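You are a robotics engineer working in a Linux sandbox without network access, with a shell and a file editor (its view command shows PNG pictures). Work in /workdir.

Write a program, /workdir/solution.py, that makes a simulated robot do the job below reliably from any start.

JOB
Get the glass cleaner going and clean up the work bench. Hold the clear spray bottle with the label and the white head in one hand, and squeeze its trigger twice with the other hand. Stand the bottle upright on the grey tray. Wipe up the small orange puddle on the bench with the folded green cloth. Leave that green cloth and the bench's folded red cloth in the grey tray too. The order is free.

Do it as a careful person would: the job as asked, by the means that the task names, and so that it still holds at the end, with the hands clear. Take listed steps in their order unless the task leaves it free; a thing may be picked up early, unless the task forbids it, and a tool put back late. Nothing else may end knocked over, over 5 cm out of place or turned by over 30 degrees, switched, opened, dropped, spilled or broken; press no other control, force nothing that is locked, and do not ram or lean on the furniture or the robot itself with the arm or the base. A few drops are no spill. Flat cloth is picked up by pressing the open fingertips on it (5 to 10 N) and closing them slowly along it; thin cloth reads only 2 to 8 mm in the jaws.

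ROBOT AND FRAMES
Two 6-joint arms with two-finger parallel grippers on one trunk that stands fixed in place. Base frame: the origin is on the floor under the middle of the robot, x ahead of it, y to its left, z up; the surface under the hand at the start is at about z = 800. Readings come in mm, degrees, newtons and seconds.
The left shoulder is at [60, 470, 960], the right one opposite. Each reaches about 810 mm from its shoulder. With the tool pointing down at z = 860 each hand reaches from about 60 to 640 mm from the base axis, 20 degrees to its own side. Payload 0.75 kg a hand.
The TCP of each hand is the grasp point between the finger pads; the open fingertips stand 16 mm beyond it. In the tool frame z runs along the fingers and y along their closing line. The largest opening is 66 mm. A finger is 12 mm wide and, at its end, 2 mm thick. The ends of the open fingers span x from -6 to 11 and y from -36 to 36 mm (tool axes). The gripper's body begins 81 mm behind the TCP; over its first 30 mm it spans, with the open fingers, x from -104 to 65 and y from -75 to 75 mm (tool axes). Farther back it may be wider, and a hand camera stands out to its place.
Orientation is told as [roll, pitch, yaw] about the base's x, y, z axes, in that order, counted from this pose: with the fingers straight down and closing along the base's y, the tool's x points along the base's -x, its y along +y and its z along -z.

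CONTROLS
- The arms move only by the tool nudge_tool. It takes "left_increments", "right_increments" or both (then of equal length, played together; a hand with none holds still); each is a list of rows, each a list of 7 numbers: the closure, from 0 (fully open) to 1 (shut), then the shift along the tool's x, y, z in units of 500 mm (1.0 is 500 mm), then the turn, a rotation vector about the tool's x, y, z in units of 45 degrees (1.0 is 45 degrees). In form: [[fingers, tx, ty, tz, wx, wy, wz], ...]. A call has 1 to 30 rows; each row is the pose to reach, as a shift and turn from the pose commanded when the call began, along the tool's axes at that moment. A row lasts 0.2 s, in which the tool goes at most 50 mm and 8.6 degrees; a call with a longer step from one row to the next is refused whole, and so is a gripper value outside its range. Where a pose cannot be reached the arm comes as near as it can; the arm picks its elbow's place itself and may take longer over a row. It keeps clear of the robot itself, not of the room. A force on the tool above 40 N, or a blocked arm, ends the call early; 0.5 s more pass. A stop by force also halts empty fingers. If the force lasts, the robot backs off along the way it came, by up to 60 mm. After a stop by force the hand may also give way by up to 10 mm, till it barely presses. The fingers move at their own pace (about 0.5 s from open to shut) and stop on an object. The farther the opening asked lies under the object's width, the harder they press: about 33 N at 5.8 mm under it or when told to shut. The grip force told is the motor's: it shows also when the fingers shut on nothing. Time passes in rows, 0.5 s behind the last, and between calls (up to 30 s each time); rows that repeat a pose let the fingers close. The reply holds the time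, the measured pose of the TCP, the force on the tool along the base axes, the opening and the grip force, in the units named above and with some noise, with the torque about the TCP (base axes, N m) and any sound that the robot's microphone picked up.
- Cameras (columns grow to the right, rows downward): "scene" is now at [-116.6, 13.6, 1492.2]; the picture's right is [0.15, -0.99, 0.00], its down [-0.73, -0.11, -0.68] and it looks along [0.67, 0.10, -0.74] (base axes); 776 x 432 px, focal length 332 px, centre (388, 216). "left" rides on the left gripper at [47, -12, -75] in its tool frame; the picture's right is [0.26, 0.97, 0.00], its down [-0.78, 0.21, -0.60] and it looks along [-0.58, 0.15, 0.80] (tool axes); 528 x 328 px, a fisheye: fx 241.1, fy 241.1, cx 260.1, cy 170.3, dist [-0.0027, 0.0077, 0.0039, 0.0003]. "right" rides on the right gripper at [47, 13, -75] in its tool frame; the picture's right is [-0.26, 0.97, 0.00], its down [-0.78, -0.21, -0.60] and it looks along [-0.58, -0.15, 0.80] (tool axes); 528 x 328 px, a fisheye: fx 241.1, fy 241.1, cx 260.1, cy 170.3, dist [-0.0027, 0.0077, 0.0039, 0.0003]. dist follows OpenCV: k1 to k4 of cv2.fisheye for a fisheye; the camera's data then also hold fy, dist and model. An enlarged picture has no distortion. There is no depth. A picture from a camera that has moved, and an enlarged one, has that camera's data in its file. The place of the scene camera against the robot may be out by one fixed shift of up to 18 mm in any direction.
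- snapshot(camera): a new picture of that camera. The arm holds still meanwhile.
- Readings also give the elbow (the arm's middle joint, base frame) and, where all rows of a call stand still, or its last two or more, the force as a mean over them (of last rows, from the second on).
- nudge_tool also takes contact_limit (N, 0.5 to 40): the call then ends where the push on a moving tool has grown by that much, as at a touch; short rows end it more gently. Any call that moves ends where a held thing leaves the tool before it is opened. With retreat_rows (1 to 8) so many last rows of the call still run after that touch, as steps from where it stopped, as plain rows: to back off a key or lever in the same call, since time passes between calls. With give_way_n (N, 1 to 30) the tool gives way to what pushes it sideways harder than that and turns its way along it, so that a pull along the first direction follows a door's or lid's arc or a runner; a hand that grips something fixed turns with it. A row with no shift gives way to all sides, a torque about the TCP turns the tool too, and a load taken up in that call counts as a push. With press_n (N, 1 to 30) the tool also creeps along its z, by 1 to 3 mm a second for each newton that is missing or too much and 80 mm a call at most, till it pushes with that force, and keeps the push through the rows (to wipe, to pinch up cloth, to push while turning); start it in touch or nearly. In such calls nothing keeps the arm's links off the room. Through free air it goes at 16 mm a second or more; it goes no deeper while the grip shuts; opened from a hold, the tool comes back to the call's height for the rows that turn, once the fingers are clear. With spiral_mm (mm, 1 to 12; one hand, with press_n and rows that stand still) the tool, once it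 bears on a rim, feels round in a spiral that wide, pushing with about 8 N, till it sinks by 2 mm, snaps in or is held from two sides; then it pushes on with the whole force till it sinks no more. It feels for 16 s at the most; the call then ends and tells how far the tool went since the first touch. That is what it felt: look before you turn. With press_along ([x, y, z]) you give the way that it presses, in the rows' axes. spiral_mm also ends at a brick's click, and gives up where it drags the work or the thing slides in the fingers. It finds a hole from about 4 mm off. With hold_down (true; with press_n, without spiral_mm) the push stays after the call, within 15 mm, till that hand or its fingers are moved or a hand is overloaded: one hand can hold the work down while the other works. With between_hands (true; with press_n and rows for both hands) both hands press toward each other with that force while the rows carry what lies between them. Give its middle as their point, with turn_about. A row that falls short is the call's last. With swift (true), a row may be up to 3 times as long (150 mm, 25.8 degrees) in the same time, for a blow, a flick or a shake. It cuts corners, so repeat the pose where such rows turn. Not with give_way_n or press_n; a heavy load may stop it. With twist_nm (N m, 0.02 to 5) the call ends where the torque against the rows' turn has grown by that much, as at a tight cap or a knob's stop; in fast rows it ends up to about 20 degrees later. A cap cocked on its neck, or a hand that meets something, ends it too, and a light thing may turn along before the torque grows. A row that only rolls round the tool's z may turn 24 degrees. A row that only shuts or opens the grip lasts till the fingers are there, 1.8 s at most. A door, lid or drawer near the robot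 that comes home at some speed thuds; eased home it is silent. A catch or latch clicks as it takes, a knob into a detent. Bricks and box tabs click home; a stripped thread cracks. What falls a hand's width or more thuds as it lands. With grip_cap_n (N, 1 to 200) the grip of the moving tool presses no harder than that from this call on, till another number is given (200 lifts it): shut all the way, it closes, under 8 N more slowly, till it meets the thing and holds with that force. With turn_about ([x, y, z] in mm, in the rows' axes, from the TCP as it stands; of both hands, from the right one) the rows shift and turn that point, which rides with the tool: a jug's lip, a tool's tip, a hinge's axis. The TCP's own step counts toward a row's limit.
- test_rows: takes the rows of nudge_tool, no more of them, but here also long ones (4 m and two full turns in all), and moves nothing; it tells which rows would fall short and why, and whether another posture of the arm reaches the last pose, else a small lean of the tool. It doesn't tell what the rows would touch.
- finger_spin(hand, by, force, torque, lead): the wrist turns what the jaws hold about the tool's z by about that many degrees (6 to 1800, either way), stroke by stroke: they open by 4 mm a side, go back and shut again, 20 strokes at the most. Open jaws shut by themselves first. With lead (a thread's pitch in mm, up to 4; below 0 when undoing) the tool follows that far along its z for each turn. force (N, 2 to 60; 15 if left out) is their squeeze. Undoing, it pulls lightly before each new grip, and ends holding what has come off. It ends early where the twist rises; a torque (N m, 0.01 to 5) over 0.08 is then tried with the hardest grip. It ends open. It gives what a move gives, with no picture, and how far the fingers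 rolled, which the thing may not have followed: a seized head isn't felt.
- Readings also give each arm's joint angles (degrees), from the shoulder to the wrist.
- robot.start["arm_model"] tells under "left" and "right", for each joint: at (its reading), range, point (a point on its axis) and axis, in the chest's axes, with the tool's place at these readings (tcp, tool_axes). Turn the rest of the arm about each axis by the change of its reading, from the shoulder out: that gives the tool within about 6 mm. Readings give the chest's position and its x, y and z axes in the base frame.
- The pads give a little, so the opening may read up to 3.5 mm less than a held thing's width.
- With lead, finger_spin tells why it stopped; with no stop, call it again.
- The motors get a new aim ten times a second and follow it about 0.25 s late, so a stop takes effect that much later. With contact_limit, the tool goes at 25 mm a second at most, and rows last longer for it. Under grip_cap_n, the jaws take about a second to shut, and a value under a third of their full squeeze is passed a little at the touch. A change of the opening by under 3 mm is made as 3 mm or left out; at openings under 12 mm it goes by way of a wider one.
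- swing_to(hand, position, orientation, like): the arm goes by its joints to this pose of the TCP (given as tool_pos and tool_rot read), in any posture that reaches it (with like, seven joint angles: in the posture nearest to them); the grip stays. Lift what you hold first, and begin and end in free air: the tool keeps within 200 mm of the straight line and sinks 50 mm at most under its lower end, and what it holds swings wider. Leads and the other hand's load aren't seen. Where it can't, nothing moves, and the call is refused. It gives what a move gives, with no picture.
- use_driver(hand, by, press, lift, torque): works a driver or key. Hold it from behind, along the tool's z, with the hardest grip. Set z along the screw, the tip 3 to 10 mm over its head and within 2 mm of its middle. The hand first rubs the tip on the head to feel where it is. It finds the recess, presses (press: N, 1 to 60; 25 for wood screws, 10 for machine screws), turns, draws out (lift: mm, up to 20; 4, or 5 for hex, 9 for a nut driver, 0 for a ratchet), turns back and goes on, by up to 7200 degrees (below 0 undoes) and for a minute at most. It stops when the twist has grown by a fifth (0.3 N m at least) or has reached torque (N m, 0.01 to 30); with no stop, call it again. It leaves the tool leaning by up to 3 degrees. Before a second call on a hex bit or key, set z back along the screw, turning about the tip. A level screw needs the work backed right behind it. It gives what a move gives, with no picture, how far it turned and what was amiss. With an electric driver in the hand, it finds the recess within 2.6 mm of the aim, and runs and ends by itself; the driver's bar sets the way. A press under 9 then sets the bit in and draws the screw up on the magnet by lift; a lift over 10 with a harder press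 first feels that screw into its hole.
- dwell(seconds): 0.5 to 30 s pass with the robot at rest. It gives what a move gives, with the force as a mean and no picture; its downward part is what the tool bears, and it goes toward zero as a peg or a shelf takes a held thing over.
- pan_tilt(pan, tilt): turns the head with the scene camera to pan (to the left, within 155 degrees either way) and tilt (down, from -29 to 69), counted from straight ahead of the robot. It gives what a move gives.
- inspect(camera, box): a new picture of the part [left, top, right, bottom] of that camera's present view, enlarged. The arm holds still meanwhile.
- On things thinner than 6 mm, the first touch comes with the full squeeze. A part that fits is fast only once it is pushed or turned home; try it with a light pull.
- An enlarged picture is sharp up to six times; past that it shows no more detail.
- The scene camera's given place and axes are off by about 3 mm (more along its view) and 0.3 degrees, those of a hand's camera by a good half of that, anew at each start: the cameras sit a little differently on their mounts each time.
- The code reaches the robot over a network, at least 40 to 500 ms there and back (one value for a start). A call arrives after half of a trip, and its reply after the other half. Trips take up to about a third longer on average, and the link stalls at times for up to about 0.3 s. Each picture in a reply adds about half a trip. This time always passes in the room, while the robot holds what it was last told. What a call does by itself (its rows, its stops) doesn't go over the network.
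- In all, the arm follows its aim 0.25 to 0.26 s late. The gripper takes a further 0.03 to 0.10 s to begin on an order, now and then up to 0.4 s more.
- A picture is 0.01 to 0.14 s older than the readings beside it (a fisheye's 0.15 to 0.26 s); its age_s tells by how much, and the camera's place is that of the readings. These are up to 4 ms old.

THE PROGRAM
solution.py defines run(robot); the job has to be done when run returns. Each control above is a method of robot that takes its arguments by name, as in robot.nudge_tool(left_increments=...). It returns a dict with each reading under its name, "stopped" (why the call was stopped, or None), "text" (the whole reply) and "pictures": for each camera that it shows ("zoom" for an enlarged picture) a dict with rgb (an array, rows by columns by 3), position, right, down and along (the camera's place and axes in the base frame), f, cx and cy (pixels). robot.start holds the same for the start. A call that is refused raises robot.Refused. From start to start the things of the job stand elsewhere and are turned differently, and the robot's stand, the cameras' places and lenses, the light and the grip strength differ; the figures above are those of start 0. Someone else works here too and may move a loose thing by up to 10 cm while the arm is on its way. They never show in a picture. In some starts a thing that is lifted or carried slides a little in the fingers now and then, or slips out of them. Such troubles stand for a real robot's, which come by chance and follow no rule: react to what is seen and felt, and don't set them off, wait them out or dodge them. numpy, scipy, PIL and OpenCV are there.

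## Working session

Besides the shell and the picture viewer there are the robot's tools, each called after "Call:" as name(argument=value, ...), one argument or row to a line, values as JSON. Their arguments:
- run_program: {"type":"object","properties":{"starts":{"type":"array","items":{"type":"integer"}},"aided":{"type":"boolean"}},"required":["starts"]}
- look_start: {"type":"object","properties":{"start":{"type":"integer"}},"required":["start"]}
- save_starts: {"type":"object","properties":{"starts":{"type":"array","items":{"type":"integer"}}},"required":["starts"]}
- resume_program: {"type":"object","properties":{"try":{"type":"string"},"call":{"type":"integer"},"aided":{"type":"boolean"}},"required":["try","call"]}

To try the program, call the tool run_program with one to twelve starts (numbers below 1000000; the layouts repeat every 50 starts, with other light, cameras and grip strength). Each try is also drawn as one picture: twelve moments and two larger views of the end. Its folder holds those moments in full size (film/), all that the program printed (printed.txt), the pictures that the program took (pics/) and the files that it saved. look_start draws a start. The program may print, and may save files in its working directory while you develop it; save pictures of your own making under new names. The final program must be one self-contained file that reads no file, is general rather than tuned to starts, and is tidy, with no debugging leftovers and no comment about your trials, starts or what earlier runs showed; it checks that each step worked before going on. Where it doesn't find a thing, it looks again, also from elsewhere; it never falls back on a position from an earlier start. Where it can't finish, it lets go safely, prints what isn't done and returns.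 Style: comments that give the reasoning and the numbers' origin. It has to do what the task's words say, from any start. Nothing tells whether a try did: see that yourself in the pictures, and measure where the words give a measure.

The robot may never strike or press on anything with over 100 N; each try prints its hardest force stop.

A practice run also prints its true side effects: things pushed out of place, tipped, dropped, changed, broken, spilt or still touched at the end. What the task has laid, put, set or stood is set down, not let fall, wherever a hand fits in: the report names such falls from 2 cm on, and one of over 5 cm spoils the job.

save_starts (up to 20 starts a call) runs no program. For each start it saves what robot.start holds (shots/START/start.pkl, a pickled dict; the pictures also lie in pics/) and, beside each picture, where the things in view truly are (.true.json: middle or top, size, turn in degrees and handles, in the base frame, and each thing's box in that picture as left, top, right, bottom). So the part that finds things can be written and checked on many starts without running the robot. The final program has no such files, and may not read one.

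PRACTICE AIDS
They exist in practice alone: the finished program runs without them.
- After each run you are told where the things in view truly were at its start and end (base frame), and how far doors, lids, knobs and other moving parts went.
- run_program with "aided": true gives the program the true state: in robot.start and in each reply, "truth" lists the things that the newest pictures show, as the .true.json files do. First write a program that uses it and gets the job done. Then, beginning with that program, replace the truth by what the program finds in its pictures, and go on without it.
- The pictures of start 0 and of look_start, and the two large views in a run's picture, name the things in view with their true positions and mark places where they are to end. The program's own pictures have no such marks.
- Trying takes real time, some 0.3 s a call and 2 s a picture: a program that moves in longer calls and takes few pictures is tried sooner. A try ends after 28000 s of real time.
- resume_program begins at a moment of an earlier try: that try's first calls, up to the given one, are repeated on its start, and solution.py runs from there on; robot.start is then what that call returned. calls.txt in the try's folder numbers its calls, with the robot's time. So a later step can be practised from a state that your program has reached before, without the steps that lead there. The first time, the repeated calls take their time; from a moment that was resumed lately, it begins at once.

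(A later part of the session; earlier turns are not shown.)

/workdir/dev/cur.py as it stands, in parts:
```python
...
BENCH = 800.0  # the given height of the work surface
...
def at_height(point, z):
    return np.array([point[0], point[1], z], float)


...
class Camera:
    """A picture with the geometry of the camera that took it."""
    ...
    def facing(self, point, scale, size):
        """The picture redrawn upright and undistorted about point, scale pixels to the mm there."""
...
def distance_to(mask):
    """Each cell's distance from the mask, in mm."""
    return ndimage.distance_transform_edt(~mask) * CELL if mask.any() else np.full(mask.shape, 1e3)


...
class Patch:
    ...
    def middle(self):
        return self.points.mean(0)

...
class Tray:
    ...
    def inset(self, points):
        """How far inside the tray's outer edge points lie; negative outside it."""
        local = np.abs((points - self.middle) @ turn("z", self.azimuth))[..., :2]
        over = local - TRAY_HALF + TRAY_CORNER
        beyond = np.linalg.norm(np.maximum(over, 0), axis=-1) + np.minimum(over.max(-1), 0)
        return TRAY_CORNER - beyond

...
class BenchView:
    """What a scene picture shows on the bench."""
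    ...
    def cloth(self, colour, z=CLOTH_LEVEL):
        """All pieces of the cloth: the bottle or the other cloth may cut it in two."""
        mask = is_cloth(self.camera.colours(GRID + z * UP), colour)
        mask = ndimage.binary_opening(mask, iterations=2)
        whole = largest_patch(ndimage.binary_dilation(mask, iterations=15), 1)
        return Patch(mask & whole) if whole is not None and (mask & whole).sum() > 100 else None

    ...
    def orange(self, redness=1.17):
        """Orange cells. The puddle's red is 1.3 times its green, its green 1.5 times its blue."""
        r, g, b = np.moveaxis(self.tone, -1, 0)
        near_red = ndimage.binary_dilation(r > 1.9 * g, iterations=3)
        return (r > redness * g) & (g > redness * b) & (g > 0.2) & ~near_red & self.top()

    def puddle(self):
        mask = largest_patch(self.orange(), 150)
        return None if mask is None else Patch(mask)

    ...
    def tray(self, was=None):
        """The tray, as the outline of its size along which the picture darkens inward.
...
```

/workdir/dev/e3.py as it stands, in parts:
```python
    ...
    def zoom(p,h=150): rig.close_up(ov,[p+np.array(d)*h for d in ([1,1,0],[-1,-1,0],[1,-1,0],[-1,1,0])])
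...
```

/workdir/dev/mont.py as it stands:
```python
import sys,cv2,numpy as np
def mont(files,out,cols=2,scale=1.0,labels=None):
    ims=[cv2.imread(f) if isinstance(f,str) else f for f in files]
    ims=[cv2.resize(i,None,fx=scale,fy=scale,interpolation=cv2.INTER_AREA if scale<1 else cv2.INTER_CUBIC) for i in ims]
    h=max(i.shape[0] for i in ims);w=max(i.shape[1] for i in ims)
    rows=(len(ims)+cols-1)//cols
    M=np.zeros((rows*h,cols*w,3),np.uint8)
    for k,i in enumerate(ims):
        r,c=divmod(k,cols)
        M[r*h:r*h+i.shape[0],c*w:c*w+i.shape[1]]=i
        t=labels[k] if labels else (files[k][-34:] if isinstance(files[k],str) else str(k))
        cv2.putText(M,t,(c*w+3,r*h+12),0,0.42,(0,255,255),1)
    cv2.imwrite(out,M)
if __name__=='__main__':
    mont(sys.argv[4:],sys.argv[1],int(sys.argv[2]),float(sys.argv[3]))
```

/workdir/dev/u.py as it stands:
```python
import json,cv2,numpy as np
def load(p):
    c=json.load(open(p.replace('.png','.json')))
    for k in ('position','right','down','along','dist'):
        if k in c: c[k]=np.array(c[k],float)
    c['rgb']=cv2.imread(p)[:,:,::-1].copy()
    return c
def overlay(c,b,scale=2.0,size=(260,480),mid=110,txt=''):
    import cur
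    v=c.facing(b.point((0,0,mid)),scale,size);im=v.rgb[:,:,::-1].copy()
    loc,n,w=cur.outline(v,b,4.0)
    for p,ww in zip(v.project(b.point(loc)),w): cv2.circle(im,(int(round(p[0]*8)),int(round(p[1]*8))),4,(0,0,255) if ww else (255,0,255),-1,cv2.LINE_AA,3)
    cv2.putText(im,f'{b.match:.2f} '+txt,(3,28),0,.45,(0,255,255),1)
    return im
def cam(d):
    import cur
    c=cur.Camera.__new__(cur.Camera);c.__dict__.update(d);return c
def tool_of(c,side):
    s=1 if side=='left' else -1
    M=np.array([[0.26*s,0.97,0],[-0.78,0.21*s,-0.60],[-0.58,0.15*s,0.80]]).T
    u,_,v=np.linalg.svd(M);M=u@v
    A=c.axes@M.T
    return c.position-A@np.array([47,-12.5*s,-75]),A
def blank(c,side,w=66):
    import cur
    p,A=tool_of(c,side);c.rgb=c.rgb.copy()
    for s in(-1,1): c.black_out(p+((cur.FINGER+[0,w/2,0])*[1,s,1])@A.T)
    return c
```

Call:
run_program(
  starts=[20,21,22,23,24,25,26,27,28,29,30,31],
)

```text
start 20: the program ran to its end; ended at 242 s after 171 calls; force stops 0; side effects: none; picture: runs/014_start20/film.png
truly, at the start (base frame, mm): labelled spray bottle middle [480.0, -50.0, 882.0], turned -90.0 degrees; labelled spray trigger middle [480.0, -25.0, 974.0], turned to -0.0 degrees (shut 0.0, open 22.0); tray middle [337.0, 145.0, 808.0], turned -85.0 degrees; cleaning cloth middle [504.0, -203.0, 809.0], its own corners [[445.0, -104.0, 802.0], [444.0, -120.0, 807.0], [429.0, -119.0, 810.0], [454.0, -108.0, 816.0]], 29% lying open; cleaning cloth middle [569.0, 69.0, 806.0], its own corners [[516.0, 141.0, 802.0], [512.0, 130.0, 802.0], [512.0, 132.0, 806.0], [521.0, 139.0, 807.0]], 27% lying open; labelled spray head middle [480.0, -44.0, 906.0], turned -90.0 degrees
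truly, at the end (base frame, mm): labelled spray bottle middle [288.0, 64.0, 886.0], turned -86.0 degrees; labelled spray trigger middle [286.0, 89.0, 978.0], turned to -0.0 degrees (shut 0.0, open 22.0); tray middle [337.0, 145.0, 808.0], turned -85.0 degrees; cleaning cloth middle [363.0, 169.0, 819.0], its own corners [[334.0, 228.0, 815.0], [300.0, 237.0, 834.0], [290.0, 243.0, 841.0], [314.0, 258.0, 837.0]], 26% lying open; cleaning cloth middle [287.0, 197.0, 816.0], its own corners [[233.0, 258.0, 813.0], [230.0, 252.0, 814.0], [228.0, 254.0, 817.0], [237.0, 259.0, 814.0]], 24% lying open
truly, parts that move: labelled spray trigger turns from 0 (shut) to 22 (open) degrees: -0 at the start, -0 to 22 on the way, -0 at the end; hand wash bottle pump slides from 0 (shut) to 13 (open) mm: -0 at the start, -0 to -0 on the way, -0 at the end; right cupboard door turns from 0 (shut) to 95 (open) degrees: 0 at the start, 0 to 0 on the way, 0 at the end; left cupboard door turns from 0 (shut) to 95 (open) degrees: 0 at the start, 0 to 0 on the way, 0 at the end; top right drawer slides from 0 (shut) to 400 (open) mm: 0 at the start, 0 to 0 on the way, 0 at the end; top left drawer slides from 0 (shut) to 400 (open) mm: 0 at the start, 0 to 0 on the way, 0 at the end
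All steps are done.

start 21: the program ran to its end; ended at 289 s after 161 calls; force stops 0; side effects: none; picture: runs/014_start21/film.png
truly, at the start (base frame, mm): labelled spray bottle middle [480.0, -50.0, 882.0], turned -90.0 degrees; labelled spray trigger middle [480.0, -25.0, 974.0], turned to -0.0 degrees (shut 0.0, open 22.0); tray middle [347.0, 173.0, 808.0], turned 6.0 degrees; cleaning cloth middle [504.0, -203.0, 809.0], its own corners [[445.0, -104.0, 802.0], [444.0, -120.0, 807.0], [429.0, -119.0, 810.0], [454.0, -108.0, 816.0]], 29% lying open; cleaning cloth middle [569.0, 69.0, 806.0], its own corners [[516.0, 141.0, 802.0], [512.0, 130.0, 802.0], [512.0, 132.0, 806.0], [521.0, 139.0, 807.0]], 27% lying open; labelled spray head middle [480.0, -44.0, 906.0], turned -90.0 degrees; top left drawer middle [440.0, 335.0, 667.0], slid to 0.0 (shut 0.0, open 400.0); squeegee middle [640.0, 440.0, 812.0], turned -2.0 degrees
truly, at the end (base frame, mm): labelled spray bottle middle [269.0, 107.0, 886.0], turned -87.0 degrees; labelled spray trigger middle [267.0, 132.0, 978.0], turned to -0.0 degrees (shut 0.0, open 22.0); tray middle [347.0, 173.0, 808.0], turned 6.0 degrees; cleaning cloth middle [387.0, 171.0, 821.0], its own corners [[348.0, 196.0, 818.0], [334.0, 216.0, 815.0], [309.0, 230.0, 817.0], [331.0, 254.0, 822.0]], 25% lying open; cleaning cloth middle [305.0, 204.0, 811.0], its own corners [[245.0, 264.0, 820.0], [244.0, 258.0, 817.0], [246.0, 263.0, 822.0], [259.0, 273.0, 825.0]], 26% lying open; labelled spray head middle [268.0, 113.0, 910.0], turned -87.0 degrees
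truly, parts that move: labelled spray trigger turns from 0 (shut) to 22 (open) degrees: -0 at the start, -0 to 22 on the way, -0 at the end; top left drawer slides from 0 (shut) to 400 (open) mm: 0 at the start, 0 to 0 on the way, 0 at the end; hand wash bottle pump slides from 0 (shut) to 13 (open) mm: -0 at the start, -0 to -0 on the way, -0 at the end; right cupboard door turns from 0 (shut) to 95 (open) degrees: 0 at the start, 0 to 0 on the way, 0 at the end; left cupboard door turns from 0 (shut) to 95 (open) degrees: 0 at the start, 0 to 0 on the way, 0 at the end; top right drawer slides from 0 (shut) to 400 (open) mm: 0 at the start, 0 to 0 on the way, 0 at the end
All steps are done.

start 22: the program ran to its end; ended at 269 s after 177 calls; force stops 0; side effects: none; picture: runs/014_start22/film.png
truly, at the start (base frame, mm): labelled spray bottle middle [530.0, -100.0, 882.0], turned -90.0 degrees; labelled spray trigger middle [530.0, -75.0, 974.0], turned to -0.0 degrees (shut 0.0, open 22.0); tray middle [390.0, 98.0, 808.0], turned -164.0 degrees; cleaning cloth middle [554.0, -253.0, 809.0], its own corners [[495.0, -154.0, 802.0], [494.0, -170.0, 807.0], [479.0, -169.0, 810.0], [504.0, -158.0, 816.0]], 29% lying open; cleaning cloth middle [619.0, 19.0, 806.0], its own corners [[566.0, 91.0, 802.0], [562.0, 80.0, 802.0], [562.0, 82.0, 806.0], [571.0, 89.0, 807.0]], 27% lying open; labelled spray head middle [530.0, -94.0, 906.0], turned -90.0 degrees; top left drawer middle [490.0, 285.0, 667.0], slid to 0.0 (shut 0.0, open 400.0)
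truly, at the end (base frame, mm): labelled spray bottle middle [335.0, 28.0, 886.0], turned -96.0 degrees; labelled spray trigger middle [338.0, 53.0, 978.0], turned to -0.0 degrees (shut 0.0, open 22.0); tray middle [390.0, 98.0, 808.0], turned -164.0 degrees; cleaning cloth middle [429.0, 109.0, 817.0], its own corners [[390.0, 165.0, 815.0], [346.0, 159.0, 819.0], [333.0, 161.0, 824.0], [355.0, 185.0, 834.0]], 27% lying open; cleaning cloth middle [334.0, 133.0, 814.0], its own corners [[275.0, 189.0, 833.0], [271.0, 181.0, 828.0], [271.0, 181.0, 833.0], [281.0, 189.0, 838.0]], 25% lying open
truly, parts that move: labelled spray trigger turns from 0 (shut) to 22 (open) degrees: -0 at the start, -0 to 22 on the way, -0 at the end; top left drawer slides from 0 (shut) to 400 (open) mm: 0 at the start, 0 to 0 on the way, 0 at the end; hand wash bottle pump slides from 0 (shut) to 13 (open) mm: -0 at the start, -0 to -0 on the way, -0 at the end; right cupboard door turns from 0 (shut) to 95 (open) degrees: 0 at the start, 0 to 0 on the way, 0 at the end; left cupboard door turns from 0 (shut) to 95 (open) degrees: 0 at the start, 0 to 0 on the way, 0 at the end; top right drawer slides from 0 (shut) to 400 (open) mm: 0 at the start, 0 to 0 on the way, 0 at the end; middle left drawer slides from 0 (shut) to 400 (open) mm: 0 at the start, 0 to 0 on the way, 0 at the end
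All steps are done.

start 23: the program ran to its end; ended at 299 s after 178 calls; force stops 0; side effects: none; picture: runs/014_start23/film.png
truly, at the start (base frame, mm): labelled spray bottle middle [480.0, 0.0, 882.0], turned -90.0 degrees; labelled spray trigger middle [480.0, 25.0, 974.0], turned to -0.0 degrees (shut 0.0, open 22.0); tray middle [313.0, 130.0, 808.0], turned 89.0 degrees; cleaning cloth middle [504.0, -153.0, 809.0], its own corners [[445.0, -54.0, 802.0], [444.0, -70.0, 807.0], [429.0, -69.0, 810.0], [454.0, -58.0, 816.0]], 29% lying open; cleaning cloth middle [569.0, 119.0, 806.0], its own corners [[516.0, 191.0, 802.0], [512.0, 180.0, 802.0], [512.0, 182.0, 806.0], [521.0, 189.0, 807.0]], 27% lying open; labelled spray head middle [480.0, 6.0, 906.0], turned -90.0 degrees
truly, at the end (base frame, mm): labelled spray bottle middle [244.0, 44.0, 886.0], turned -88.0 degrees; labelled spray trigger middle [243.0, 69.0, 978.0], turned to -0.0 degrees (shut 0.0, open 22.0); tray middle [313.0, 130.0, 808.0], turned 89.0 degrees; cleaning cloth middle [335.0, 145.0, 821.0], its own corners [[279.0, 196.0, 815.0], [275.0, 211.0, 818.0], [264.0, 220.0, 819.0], [288.0, 235.0, 828.0]], 24% lying open; cleaning cloth middle [265.0, 153.0, 812.0], its own corners [[213.0, 221.0, 820.0], [208.0, 208.0, 824.0], [206.0, 210.0, 828.0], [214.0, 221.0, 825.0]], 25% lying open
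truly, parts that move: labelled spray trigger turns from 0 (shut) to 22 (open) degrees: -0 at the start, -0 to 22 on the way, -0 at the end; hand wash bottle pump slides from 0 (shut) to 13 (open) mm: -0 at the start, -0 to -0 on the way, -0 at the end; right cupboard door turns from 0 (shut) to 95 (open) degrees: 0 at the start, 0 to 0 on the way, 0 at the end; left cupboard door turns from 0 (shut) to 95 (open) degrees: 0 at the start, 0 to 0 on the way, 0 at the end; top right drawer slides from 0 (shut) to 400 (open) mm: 0 at the start, 0 to 0 on the way, 0 at the end; top left drawer slides from 0 (shut) to 400 (open) mm: 0 at the start, 0 to 0 on the way, 0 at the end
All steps are done.

start 24: the program ran to its end; ended at 247 s after 167 calls; force stops 0; side effects: none; picture: runs/014_start24/film.png
truly, at the start (base frame, mm): labelled spray bottle middle [480.0, 100.0, 882.0], turned -90.0 degrees; labelled spray trigger middle [480.0, 125.0, 974.0], turned to -0.0 degrees (shut 0.0, open 22.0); tray middle [314.0, 258.0, 808.0], turned -92.0 degrees; cleaning cloth middle [504.0, -53.0, 809.0], its own corners [[445.0, 46.0, 802.0], [444.0, 30.0, 807.0], [429.0, 31.0, 810.0], [454.0, 42.0, 816.0]], 29% lying open; cleaning cloth middle [569.0, 219.0, 806.0], its own corners [[516.0, 291.0, 802.0], [512.0, 280.0, 802.0], [512.0, 282.0, 806.0], [521.0, 289.0, 807.0]], 27% lying open; labelled spray head middle [480.0, 106.0, 906.0], turned -90.0 degrees
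truly, at the end (base frame, mm): labelled spray bottle middle [250.0, 178.0, 886.0], turned -84.0 degrees; labelled spray trigger middle [247.0, 203.0, 978.0], turned to -0.0 degrees (shut 0.0, open 22.0); tray middle [314.0, 258.0, 808.0], turned -92.0 degrees; cleaning cloth middle [348.0, 268.0, 824.0], its own corners [[314.0, 347.0, 816.0], [325.0, 342.0, 821.0], [307.0, 354.0, 816.0], [313.0, 364.0, 847.0]], 23% lying open; cleaning cloth middle [271.0, 305.0, 813.0], its own corners [[225.0, 377.0, 806.0], [221.0, 370.0, 813.0], [222.0, 372.0, 816.0], [230.0, 378.0, 815.0]], 26% lying open; labelled spray head middle [249.0, 184.0, 910.0], turned -84.0 degrees
truly, parts that move: labelled spray trigger turns from 0 (shut) to 22 (open) degrees: -0 at the start, -0 to 22 on the way, -0 at the end; hand wash bottle pump slides from 0 (shut) to 13 (open) mm: -0 at the start, -0 to -0 on the way, -0 at the end; right cupboard door turns from 0 (shut) to 95 (open) degrees: 0 at the start, 0 to 0 on the way, 0 at the end; left cupboard door turns from 0 (shut) to 95 (open) degrees: 0 at the start, 0 to 0 on the way, 0 at the end; top right drawer slides from 0 (shut) to 400 (open) mm: 0 at the start, 0 to 0 on the way, 0 at the end; top left drawer slides from 0 (shut) to 400 (open) mm: 0 at the start, 0 to 0 on the way, 0 at the end
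All steps are done.

start 25: the program ran to its end; ended at 335 s after 197 calls; force stops 0; side effects: none; picture: runs/014_start25/film.png
truly, at the start (base frame, mm): labelled spray bottle middle [480.0, 50.0, 882.0], turned -90.0 degrees; labelled spray trigger middle [480.0, 75.0, 974.0], turned to -0.0 degrees (shut 0.0, open 22.0); tray middle [328.0, 195.0, 808.0], turned -88.0 degrees; cleaning cloth middle [504.0, -103.0, 809.0], its own corners [[445.0, -4.0, 802.0], [444.0, -20.0, 807.0], [429.0, -19.0, 810.0], [454.0, -8.0, 816.0]], 29% lying open; cleaning cloth middle [569.0, 169.0, 806.0], its own corners [[516.0, 241.0, 802.0], [512.0, 230.0, 802.0], [512.0, 232.0, 806.0], [521.0, 239.0, 807.0]], 27% lying open; labelled spray head middle [480.0, 56.0, 906.0], turned -90.0 degrees
truly, at the end (base frame, mm): labelled spray bottle middle [268.0, 105.0, 886.0], turned -85.0 degrees; labelled spray trigger middle [266.0, 130.0, 978.0], turned to -0.0 degrees (shut 0.0, open 22.0); tray middle [328.0, 195.0, 808.0], turned -88.0 degrees; cleaning cloth middle [348.0, 208.0, 814.0], its own corners [[270.0, 289.0, 808.0], [279.0, 284.0, 811.0], [269.0, 286.0, 814.0], [296.0, 302.0, 820.0]], 28% lying open; cleaning cloth middle [283.0, 227.0, 833.0], its own corners [[295.0, 217.0, 835.0], [244.0, 284.0, 805.0], [239.0, 282.0, 805.0], [249.0, 289.0, 812.0]], 19% lying open; labelled spray head middle [268.0, 111.0, 910.0], turned -85.0 degrees
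truly, parts that move: labelled spray trigger turns from 0 (shut) to 22 (open) degrees: -0 at the start, -0 to 22 on the way, -0 at the end; hand wash bottle pump slides from 0 (shut) to 13 (open) mm: -0 at the start, -0 to -0 on the way, -0 at the end; right cupboard door turns from 0 (shut) to 95 (open) degrees: 0 at the start, 0 to 0 on the way, 0 at the end; left cupboard door turns from 0 (shut) to 95 (open) degrees: 0 at the start, 0 to 0 on the way, 0 at the end; top right drawer slides from 0 (shut) to 400 (open) mm: 0 at the start, 0 to 0 on the way, 0 at the end; top left drawer slides from 0 (shut) to 400 (open) mm: 0 at the start, 0 to 0 on the way, 0 at the end
All steps are done.

start 26: the program ran to its end; ended at 307 s after 172 calls; force stops 0; side effects: none; picture: runs/014_start26/film.png
truly, at the start (base frame, mm): labelled spray bottle middle [480.0, -50.0, 882.0], turned -90.0 degrees; labelled spray trigger middle [480.0, -25.0, 974.0], turned to -0.0 degrees (shut 0.0, open 22.0); tray middle [324.0, 67.0, 808.0], turned 97.0 degrees; cleaning cloth middle [504.0, -203.0, 809.0], its own corners [[445.0, -104.0, 802.0], [444.0, -120.0, 807.0], [429.0, -119.0, 810.0], [454.0, -108.0, 816.0]], 29% lying open; cleaning cloth middle [569.0, 69.0, 806.0], its own corners [[516.0, 141.0, 802.0], [512.0, 130.0, 802.0], [512.0, 132.0, 806.0], [521.0, 139.0, 807.0]], 27% lying open; labelled spray head middle [480.0, -44.0, 906.0], turned -90.0 degrees; top left drawer middle [440.0, 335.0, 667.0], slid to 0.0 (shut 0.0, open 400.0)
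truly, at the end (base frame, mm): labelled spray bottle middle [276.0, -22.0, 886.0], turned -91.0 degrees; labelled spray trigger middle [276.0, 4.0, 978.0], turned to -0.0 degrees (shut 0.0, open 22.0); tray middle [324.0, 67.0, 808.0], turned 97.0 degrees; cleaning cloth middle [349.0, 91.0, 821.0], its own corners [[290.0, 166.0, 810.0], [302.0, 160.0, 824.0], [283.0, 169.0, 815.0], [305.0, 184.0, 832.0]], 24% lying open; cleaning cloth middle [271.0, 88.0, 812.0], its own corners [[208.0, 142.0, 824.0], [205.0, 131.0, 827.0], [206.0, 135.0, 830.0], [211.0, 145.0, 827.0]], 25% lying open
truly, parts that move: labelled spray trigger turns from 0 (shut) to 22 (open) degrees: -0 at the start, -0 to 22 on the way, -0 at the end; top left drawer slides from 0 (shut) to 400 (open) mm: 0 at the start, 0 to 0 on the way, 0 at the end; hand wash bottle pump slides from 0 (shut) to 13 (open) mm: -0 at the start, -0 to -0 on the way, -0 at the end; right cupboard door turns from 0 (shut) to 95 (open) degrees: 0 at the start, 0 to 0 on the way, 0 at the end; left cupboard door turns from 0 (shut) to 95 (open) degrees: 0 at the start, 0 to 0 on the way, 0 at the end; top right drawer slides from 0 (shut) to 400 (open) mm: 0 at the start, 0 to 0 on the way, 0 at the end
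All steps are done.

start 27: the program ran to its end; ended at 246 s after 165 calls; force stops 0; side effects: none; picture: runs/014_start27/film.png
truly, at the start (base frame, mm): labelled spray bottle middle [480.0, -50.0, 882.0], turned -90.0 degrees; labelled spray trigger middle [480.0, -25.0, 974.0], turned to -0.0 degrees (shut 0.0, open 22.0); tray middle [346.0, 189.0, 808.0], turned 104.0 degrees; cleaning cloth middle [504.0, -203.0, 809.0], its own corners [[445.0, -104.0, 802.0], [444.0, -120.0, 807.0], [429.0, -119.0, 810.0], [454.0, -108.0, 816.0]], 29% lying open; cleaning cloth middle [569.0, 69.0, 806.0], its own corners [[516.0, 141.0, 802.0], [512.0, 130.0, 802.0], [512.0, 132.0, 806.0], [521.0, 139.0, 807.0]], 27% lying open; labelled spray head middle [480.0, -44.0, 906.0], turned -90.0 degrees; worn scouring pad middle [640.0, -785.0, 805.0]; top right drawer middle [440.0, -635.0, 667.0], slid to 0.0 (shut 0.0, open 400.0); cleaning cloth middle [642.0, -563.0, 802.0], its own corners [[482.0, -418.0, 801.0], [497.0, -700.0, 801.0], [783.0, -696.0, 804.0], [770.0, -414.0, 801.0]], 100% lying open
truly, at the end (base frame, mm): labelled spray bottle middle [311.0, 101.0, 886.0], turned -91.0 degrees; labelled spray trigger middle [311.0, 126.0, 978.0], turned to -0.0 degrees (shut 0.0, open 22.0); tray middle [346.0, 189.0, 808.0], turned 104.0 degrees; cleaning cloth middle [361.0, 206.0, 832.0], its own corners [[324.0, 194.0, 818.0], [310.0, 214.0, 822.0], [274.0, 247.0, 820.0], [296.0, 254.0, 818.0]], 20% lying open; cleaning cloth middle [320.0, 228.0, 811.0], its own corners [[240.0, 262.0, 805.0], [241.0, 251.0, 806.0], [239.0, 251.0, 809.0], [245.0, 261.0, 810.0]], 26% lying open; labelled spray head middle [311.0, 107.0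, 910.0], turned -91.0 degrees
truly, parts that move: labelled spray trigger turns from 0 (shut) to 22 (open) degrees: -0 at the start, -0 to 22 on the way, -0 at the end; top right drawer slides from 0 (shut) to 400 (open) mm: 0 at the start, 0 to 0 on the way, 0 at the end; hand wash bottle pump slides from 0 (shut) to 13 (open) mm: -0 at the start, -0 to -0 on the way, -0 at the end; right cupboard door turns from 0 (shut) to 95 (open) degrees: 0 at the start, 0 to 0 on the way, 0 at the end; left cupboard door turns from 0 (shut) to 95 (open) degrees: 0 at the start, 0 to 0 on the way, 0 at the end; top left drawer slides from 0 (shut) to 400 (open) mm: 0 at the start, 0 to 0 on the way, 0 at the end
All steps are done.

start 28: the program ran to its end; ended at 293 s after 178 calls; force stops 0; side effects: none; picture: runs/014_start28/film.png
truly, at the start (base frame, mm): labelled spray bottle middle [480.0, -50.0, 882.0], turned -90.0 degrees; labelled spray trigger middle [480.0, -25.0, 974.0], turned to -0.0 degrees (shut 0.0, open 22.0); tray middle [363.0, 163.0, 808.0], turned 78.0 degrees; cleaning cloth middle [504.0, -203.0, 809.0], its own corners [[445.0, -104.0, 802.0], [444.0, -120.0, 807.0], [429.0, -119.0, 810.0], [454.0, -108.0, 816.0]], 29% lying open; cleaning cloth middle [569.0, 69.0, 806.0], its own corners [[516.0, 141.0, 802.0], [512.0, 130.0, 802.0], [512.0, 132.0, 806.0], [521.0, 139.0, 807.0]], 27% lying open; labelled spray head middle [480.0, -44.0, 906.0], turned -90.0 degrees; top left drawer middle [440.0, 335.0, 667.0], slid to 0.0 (shut 0.0, open 400.0); squeegee middle [640.0, 440.0, 812.0], turned -2.0 degrees
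truly, at the end (base frame, mm): labelled spray bottle middle [298.0, 96.0, 886.0], turned -85.0 degrees; labelled spray trigger middle [295.0, 121.0, 978.0], turned to -0.0 degrees (shut 0.0, open 22.0); tray middle [363.0, 163.0, 808.0], turned 78.0 degrees; cleaning cloth middle [395.0, 178.0, 818.0], its own corners [[358.0, 242.0, 819.0], [353.0, 264.0, 811.0], [344.0, 271.0, 815.0], [369.0, 274.0, 816.0]], 26% lying open; cleaning cloth middle [312.0, 189.0, 815.0], its own corners [[274.0, 257.0, 827.0], [269.0, 246.0, 829.0], [271.0, 251.0, 833.0], [278.0, 261.0, 829.0]], 23% lying open; labelled spray head middle [297.0, 102.0, 910.0], turned -85.0 degrees
truly, parts that move: labelled spray trigger turns from 0 (shut) to 22 (open) degrees: -0 at the start, -0 to 22 on the way, -0 at the end; top left drawer slides from 0 (shut) to 400 (open) mm: 0 at the start, 0 to 0 on the way, 0 at the end; hand wash bottle pump slides from 0 (shut) to 13 (open) mm: -0 at the start, -0 to -0 on the way, -0 at the end; right cupboard door turns from 0 (shut) to 95 (open) degrees: 0 at the start, 0 to 0 on the way, 0 at the end; left cupboard door turns from 0 (shut) to 95 (open) degrees: 0 at the start, 0 to 0 on the way, 0 at the end; top right drawer slides from 0 (shut) to 400 (open) mm: 0 at the start, 0 to 0 on the way, 0 at the end
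All steps are done.

start 29: the program ran to its end; ended at 312 s after 174 calls; force stops 0; side effects: none; picture: runs/014_start29/film.png
truly, at the start (base frame, mm): labelled spray bottle middle [480.0, -50.0, 882.0], turned -90.0 degrees; labelled spray trigger middle [480.0, -25.0, 974.0], turned to -0.0 degrees (shut 0.0, open 22.0); tray middle [331.0, 81.0, 808.0], turned 87.0 degrees; cleaning cloth middle [504.0, -203.0, 809.0], its own corners [[445.0, -104.0, 802.0], [444.0, -120.0, 807.0], [429.0, -119.0, 810.0], [454.0, -108.0, 816.0]], 29% lying open; cleaning cloth middle [569.0, 69.0, 806.0], its own corners [[516.0, 141.0, 802.0], [512.0, 130.0, 802.0], [512.0, 132.0, 806.0], [521.0, 139.0, 807.0]], 27% lying open; labelled spray head middle [480.0, -44.0, 906.0], turned -90.0 degrees; top left drawer middle [440.0, 335.0, 667.0], slid to 0.0 (shut 0.0, open 400.0)
truly, at the end (base frame, mm): labelled spray bottle middle [268.0, 13.0, 886.0], turned -92.0 degrees; labelled spray trigger middle [269.0, 38.0, 978.0], turned to -0.0 degrees (shut 0.0, open 22.0); tray middle [331.0, 81.0, 808.0], turned 86.0 degrees; cleaning cloth middle [365.0, 100.0, 819.0], its own corners [[328.0, 186.0, 807.0], [313.0, 179.0, 825.0], [304.0, 188.0, 829.0], [328.0, 197.0, 840.0]], 25% lying open; cleaning cloth middle [285.0, 116.0, 814.0], its own corners [[242.0, 181.0, 815.0], [239.0, 170.0, 814.0], [231.0, 174.0, 830.0], [238.0, 183.0, 826.0]], 23% lying open
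truly, parts that move: labelled spray trigger turns from 0 (shut) to 22 (open) degrees: -0 at the start, -0 to 22 on the way, -0 at the end; top left drawer slides from 0 (shut) to 400 (open) mm: 0 at the start, 0 to 0 on the way, 0 at the end; hand wash bottle pump slides from 0 (shut) to 13 (open) mm: -0 at the start, -0 to -0 on the way, -0 at the end; right cupboard door turns from 0 (shut) to 95 (open) degrees: 0 at the start, 0 to 0 on the way, 0 at the end; left cupboard door turns from 0 (shut) to 95 (open) degrees: 0 at the start, 0 to 0 on the way, 0 at the end; top right drawer slides from 0 (shut) to 400 (open) mm: 0 at the start, 0 to 0 on the way, 0 at the end
All steps are done.

start 30: the program ran to its end; ended at 278 s after 169 calls; force stops 0; side effects: none; picture: runs/014_start30/film.png
truly, at the start (base frame, mm): labelled spray bottle middle [480.0, -50.0, 882.0], turned -90.0 degrees; labelled spray trigger middle [480.0, -25.0, 974.0], turned to -0.0 degrees (shut 0.0, open 22.0); tray middle [354.0, 173.0, 808.0], turned -94.0 degrees; cleaning cloth middle [504.0, -203.0, 809.0], its own corners [[445.0, -104.0, 802.0], [444.0, -120.0, 807.0], [429.0, -119.0, 810.0], [454.0, -108.0, 816.0]], 29% lying open; cleaning cloth middle [569.0, 69.0, 806.0], its own corners [[516.0, 141.0, 802.0], [512.0, 130.0, 802.0], [512.0, 132.0, 806.0], [521.0, 139.0, 807.0]], 27% lying open; labelled spray head middle [480.0, -44.0, 906.0], turned -90.0 degrees; top left drawer middle [440.0, 335.0, 667.0], slid to 0.0 (shut 0.0, open 400.0)
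truly, at the end (base frame, mm): labelled spray bottle middle [284.0, 88.0, 886.0], turned -90.0 degrees; labelled spray trigger middle [284.0, 113.0, 978.0], turned to -0.0 degrees (shut 0.0, open 22.0); tray middle [354.0, 173.0, 808.0], turned -94.0 degrees; cleaning cloth middle [376.0, 186.0, 822.0], its own corners [[362.0, 238.0, 815.0], [331.0, 261.0, 812.0], [319.0, 270.0, 813.0], [334.0, 281.0, 833.0]], 25% lying open; cleaning cloth middle [309.0, 199.0, 812.0], its own corners [[263.0, 271.0, 817.0], [259.0, 262.0, 820.0], [259.0, 264.0, 823.0], [268.0, 273.0, 819.0]], 26% lying open; labelled spray head middle [284.0, 94.0, 910.0], turned -90.0 degrees
truly, parts that move: labelled spray trigger turns from 0 (shut) to 22 (open) degrees: -0 at the start, -0 to 22 on the way, -0 at the end; top left drawer slides from 0 (shut) to 400 (open) mm: 0 at the start, 0 to 0 on the way, 0 at the end; hand wash bottle pump slides from 0 (shut) to 13 (open) mm: -0 at the start, -0 to -0 on the way, -0 at the end; right cupboard door turns from 0 (shut) to 95 (open) degrees: 0 at the start, 0 to 0 on the way, 0 at the end; left cupboard door turns from 0 (shut) to 95 (open) degrees: 0 at the start, 0 to 0 on the way, 0 at the end; top right drawer slides from 0 (shut) to 400 (open) mm: 0 at the start, 0 to 0 on the way, 0 at the end
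All steps are done.

start 31: the program ran to its end; ended at 318 s after 171 calls; force stops 0; side effects: none; picture: runs/014_start31/film.png
truly, at the start (base frame, mm): labelled spray bottle middle [480.0, 100.0, 882.0], turned -90.0 degrees; labelled spray trigger middle [480.0, 125.0, 974.0], turned to -0.0 degrees (shut 0.0, open 22.0); tray middle [320.0, 265.0, 808.0], turned -101.0 degrees; cleaning cloth middle [504.0, -53.0, 809.0], its own corners [[445.0, 46.0, 802.0], [444.0, 30.0, 807.0], [429.0, 31.0, 810.0], [454.0, 42.0, 816.0]], 29% lying open; cleaning cloth middle [569.0, 219.0, 806.0], its own corners [[516.0, 291.0, 802.0], [512.0, 280.0, 802.0], [512.0, 282.0, 806.0], [521.0, 289.0, 807.0]], 27% lying open; labelled spray head middle [480.0, 106.0, 906.0], turned -90.0 degrees; top left drawer middle [440.0, 485.0, 667.0], slid to 0.0 (shut 0.0, open 400.0)
truly, at the end (base frame, mm): labelled spray bottle middle [248.0, 199.0, 886.0], turned -84.0 degrees; labelled spray trigger middle [245.0, 223.0, 978.0], turned to -0.0 degrees (shut 0.0, open 22.0); tray middle [320.0, 265.0, 808.0], turned -101.0 degrees; cleaning cloth middle [351.0, 263.0, 821.0], its own corners [[345.0, 303.0, 818.0], [309.0, 320.0, 815.0], [295.0, 343.0, 820.0], [324.0, 358.0, 823.0]], 26% lying open; cleaning cloth middle [280.0, 311.0, 812.0], its own corners [[265.0, 397.0, 809.0], [257.0, 390.0, 808.0], [258.0, 392.0, 811.0], [270.0, 395.0, 812.0]], 27% lying open; labelled spray head middle [247.0, 204.0, 910.0], turned -84.0 degrees
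truly, parts that move: labelled spray trigger turns from 0 (shut) to 22 (open) degrees: -0 at the start, -0 to 22 on the way, -0 at the end; top left drawer slides from 0 (shut) to 400 (open) mm: 0 at the start, 0 to 0 on the way, 0 at the end; hand wash bottle pump slides from 0 (shut) to 13 (open) mm: -0 at the start, -0 to -0 on the way, -0 at the end; right cupboard door turns from 0 (shut) to 95 (open) degrees: 0 at the start, 0 to 0 on the way, 0 at the end; left cupboard door turns from 0 (shut) to 95 (open) degrees: 0 at the start, 0 to 0 on the way, 0 at the end; top right drawer slides from 0 (shut) to 400 (open) mm: 0 at the start, 0 to 0 on the way, 0 at the end
All steps are done.
```

```bash
cd /workdir; cat > dev/verify.py <<'EOF'
import sys,glob; sys.path.insert(0,'dev')
from cur import *
from u import *
from mont import mont
ims=[];lab=[];P=[];PL=[]
for d in sys.argv[1:]:
    F=sorted(glob.glob(d+'/pics/*zoom.png'))
    a=Camera(load(F[0]));b=[z for z in (Camera(load(f)) for f in F[-3:]) if z.focal<900][-1]
    va,vb=BenchView(a),BenchView(b);p=va.puddle();T=vb.tray()
    ring=(distance_to(p.mask)>10)&(distance_to(p.mask)<25)
    rel=lambda v:(v.tone[p.mask].mean(0)/np.median(v.tone[ring],axis=0)).round(3)
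    out={c:int((T.inset(vb.cloth(c,BENCH+20).points)<0).sum()*4) for c in('green','red')}
    print(d[5:],'puddle',p.middle[:2].round(),int(p.mask.sum()*4),'mm2 tone',rel(va),'->',rel(vb),'orange left',int(vb.orange().sum()*4),'over rim mm2',out)
    for c in (a,b): P.append(c.facing(at_height(p.middle,800),1.1,(190,150)).rgb[:,:,::-1].copy());PL.append(d[9:]+(' before' if c is a else ' end'))
    ims.append(b.facing(at_height(T.middle,840),1.0,(380,300)).rgb[:,:,::-1].copy());lab.append(d[5:])
mont(ims,'tmp/a.png',4,1,lab);mont(P,'tmp/b.png',8,1,PL)
EOF
python3 dev/verify.py runs/014_*; grep -c -i click runs/014_*/calls.txt; head -3 runs/014_start20/calls.txt
```

```text
014_start20 puddle [ 342. -147.] 2444 mm2 tone [0.9   0.708 0.525] -> [1.    1.    0.999] orange left 0 over rim mm2 {'green': 0, 'red': 64}
014_start21 puddle [ 342. -147.] 2472 mm2 tone [0.901 0.71  0.521] -> [0.999 0.999 0.999] orange left 12 over rim mm2 {'green': 0, 'red': 64}
014_start22 puddle [ 391. -198.] 2360 mm2 tone [0.902 0.715 0.53 ] -> [0.998 0.997 0.997] orange left 4 over rim mm2 {'green': 0, 'red': 324}
014_start23 puddle [343. -95.] 2372 mm2 tone [0.899 0.709 0.526] -> [0.998 0.998 0.998] orange left 0 over rim mm2 {'green': 0, 'red': 0}
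runs/014_start20/calls.txt:0
runs/014_start21/calls.txt:0
runs/014_start22/calls.txt:0
runs/014_start23/calls.txt:0
runs/014_start24/calls.txt:0
runs/014_start25/calls.txt:0
runs/014_start26/calls.txt:0
runs/014_start27/calls.txt:0
runs/014_start28/calls.txt:0
runs/014_start29/calls.txt:0
runs/014_start30/calls.txt:0
runs/014_start31/calls.txt:0
1 2.0 s swing_to
2 2.9 s nudge_tool
3 4.9 s nudge_toolTraceback (most recent call last):
  File "/workdir/dev/verify.py", line 12, in <module>
    out={c:int((T.inset(vb.cloth(c,BENCH+20).points)<0).sum()*4) for c in('green','red')}
                ^^^^^^^
AttributeError: 'NoneType' object has no attribute 'inset'
```

View /workdir/tmp/a.png

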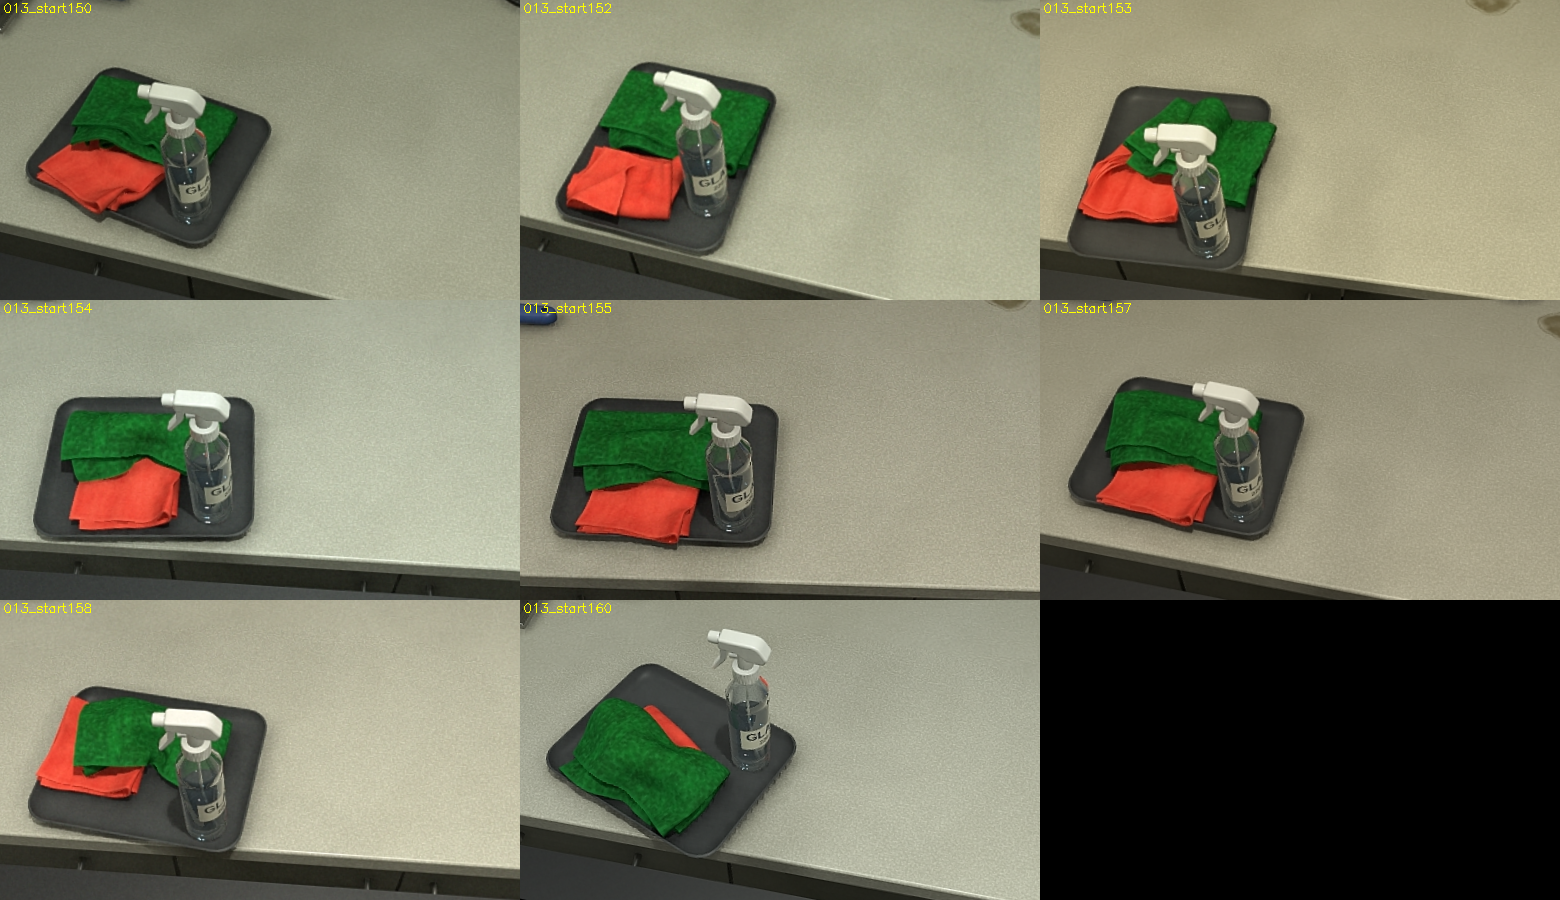

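View /workdir/tmp/b.png

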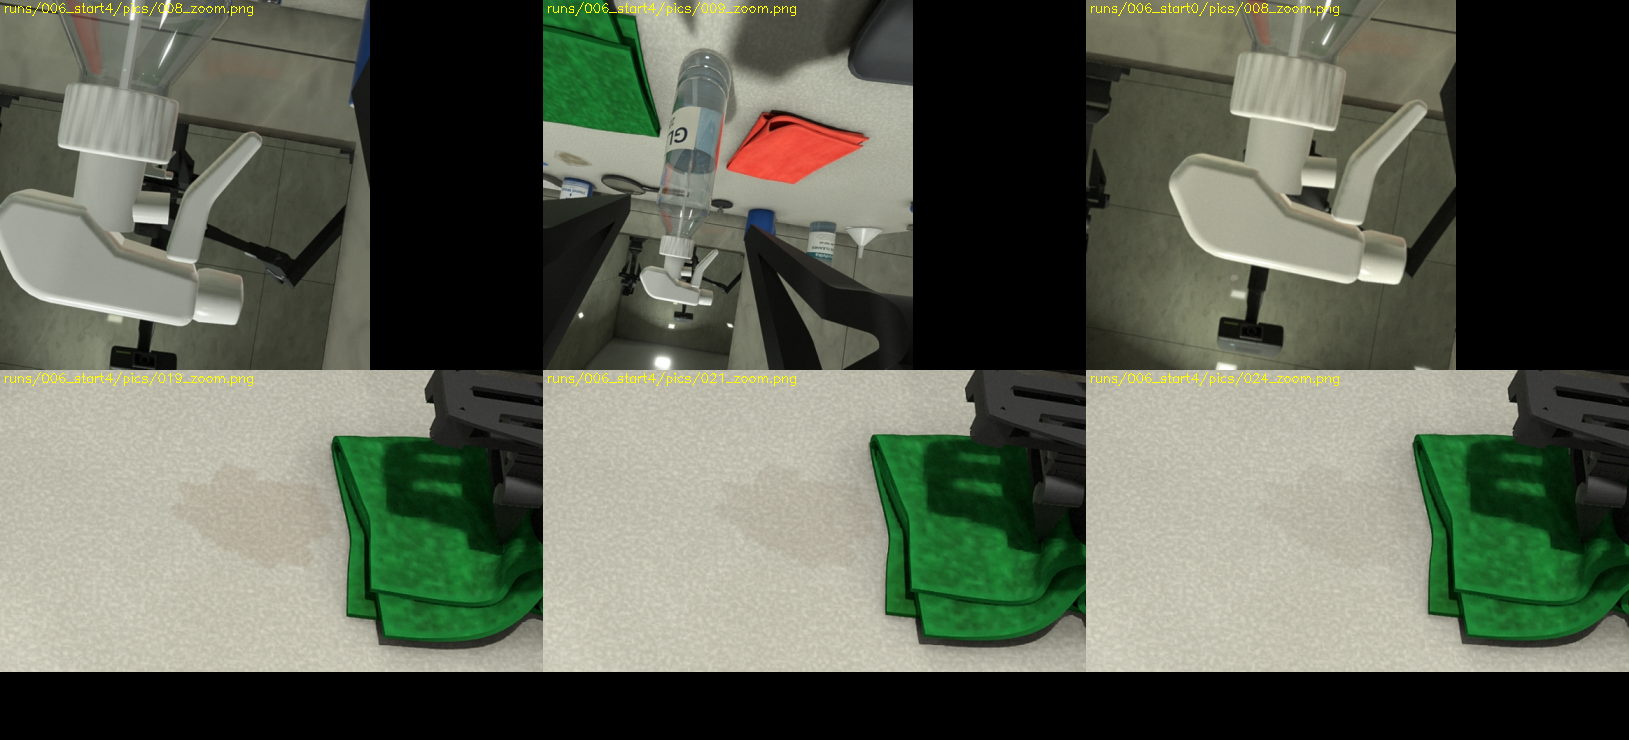

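```bash
cd /workdir && sed -i 's/T=vb.tray()/T=vb.tray(was=va.tray())/' dev/verify.py && rm -f tmp/a.png tmp/b.png && python3 dev/verify.py runs/014_*
```

```text
014_start20 puddle [ 342. -147.] 2444 mm2 tone [0.9   0.708 0.525] -> [1.    1.    0.999] orange left 0 over rim mm2 {'green': 0, 'red': 64}
014_start21 puddle [ 342. -147.] 2472 mm2 tone [0.901 0.71  0.521] -> [0.999 0.999 0.999] orange left 12 over rim mm2 {'green': 0, 'red': 64}
014_start22 puddle [ 391. -198.] 2360 mm2 tone [0.902 0.715 0.53 ] -> [0.998 0.997 0.997] orange left 4 over rim mm2 {'green': 0, 'red': 324}
014_start23 puddle [343. -95.] 2372 mm2 tone [0.899 0.709 0.526] -> [0.998 0.998 0.998] orange left 0 over rim mm2 {'green': 0, 'red': 0}
014_start24 puddle [341.  -0.] 2484 mm2 tone [0.916 0.715 0.521] -> [0.983 0.984 0.982] orange left 0 over rim mm2 {'green': 0, 'red': 276}
014_start25 puddle [343. -54.] 2388 mm2 tone [0.908 0.72  0.525] -> [1.007 1.008 1.007] orange left 16 over rim mm2 {'green': 0, 'red': 0}
014_start26 puddle [ 344. -149.] 2436 mm2 tone [0.902 0.709 0.519] -> [0.998 0.999 1.   ] orange left 0 over rim mm2 {'green': 0, 'red': 56}
014_start27 puddle [ 336. -149.] 2408 mm2 tone [0.9   0.71  0.523] -> [0.998 0.998 0.998] orange left 0 over rim mm2 {'green': 0, 'red': 0}
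014_start28 puddle [ 344. -145.] 2344 mm2 tone [0.903 0.719 0.53 ] -> [0.998 0.999 0.998] orange left 0 over rim mm2 {'green': 0, 'red': 40}
014_start29 puddle [ 342. -145.] 2372 mm2 tone [0.901 0.708 0.525] -> [1.    1.    0.998] orange left 0 over rim mm2 {'green': 0, 'red': 64}
014_start30 puddle [ 336. -151.] 2356 mm2 tone [0.902 0.711 0.525] -> [0.999 0.999 0.998] orange left 0 over rim mm2 {'green': 0, 'red': 0}
014_start31 puddle [341.   8.] 2496 mm2 tone [0.92  0.716 0.52 ] -> [0.981 0.98  0.978] orange left 0 over rim mm2 {'green': 0, 'red': 428}
```

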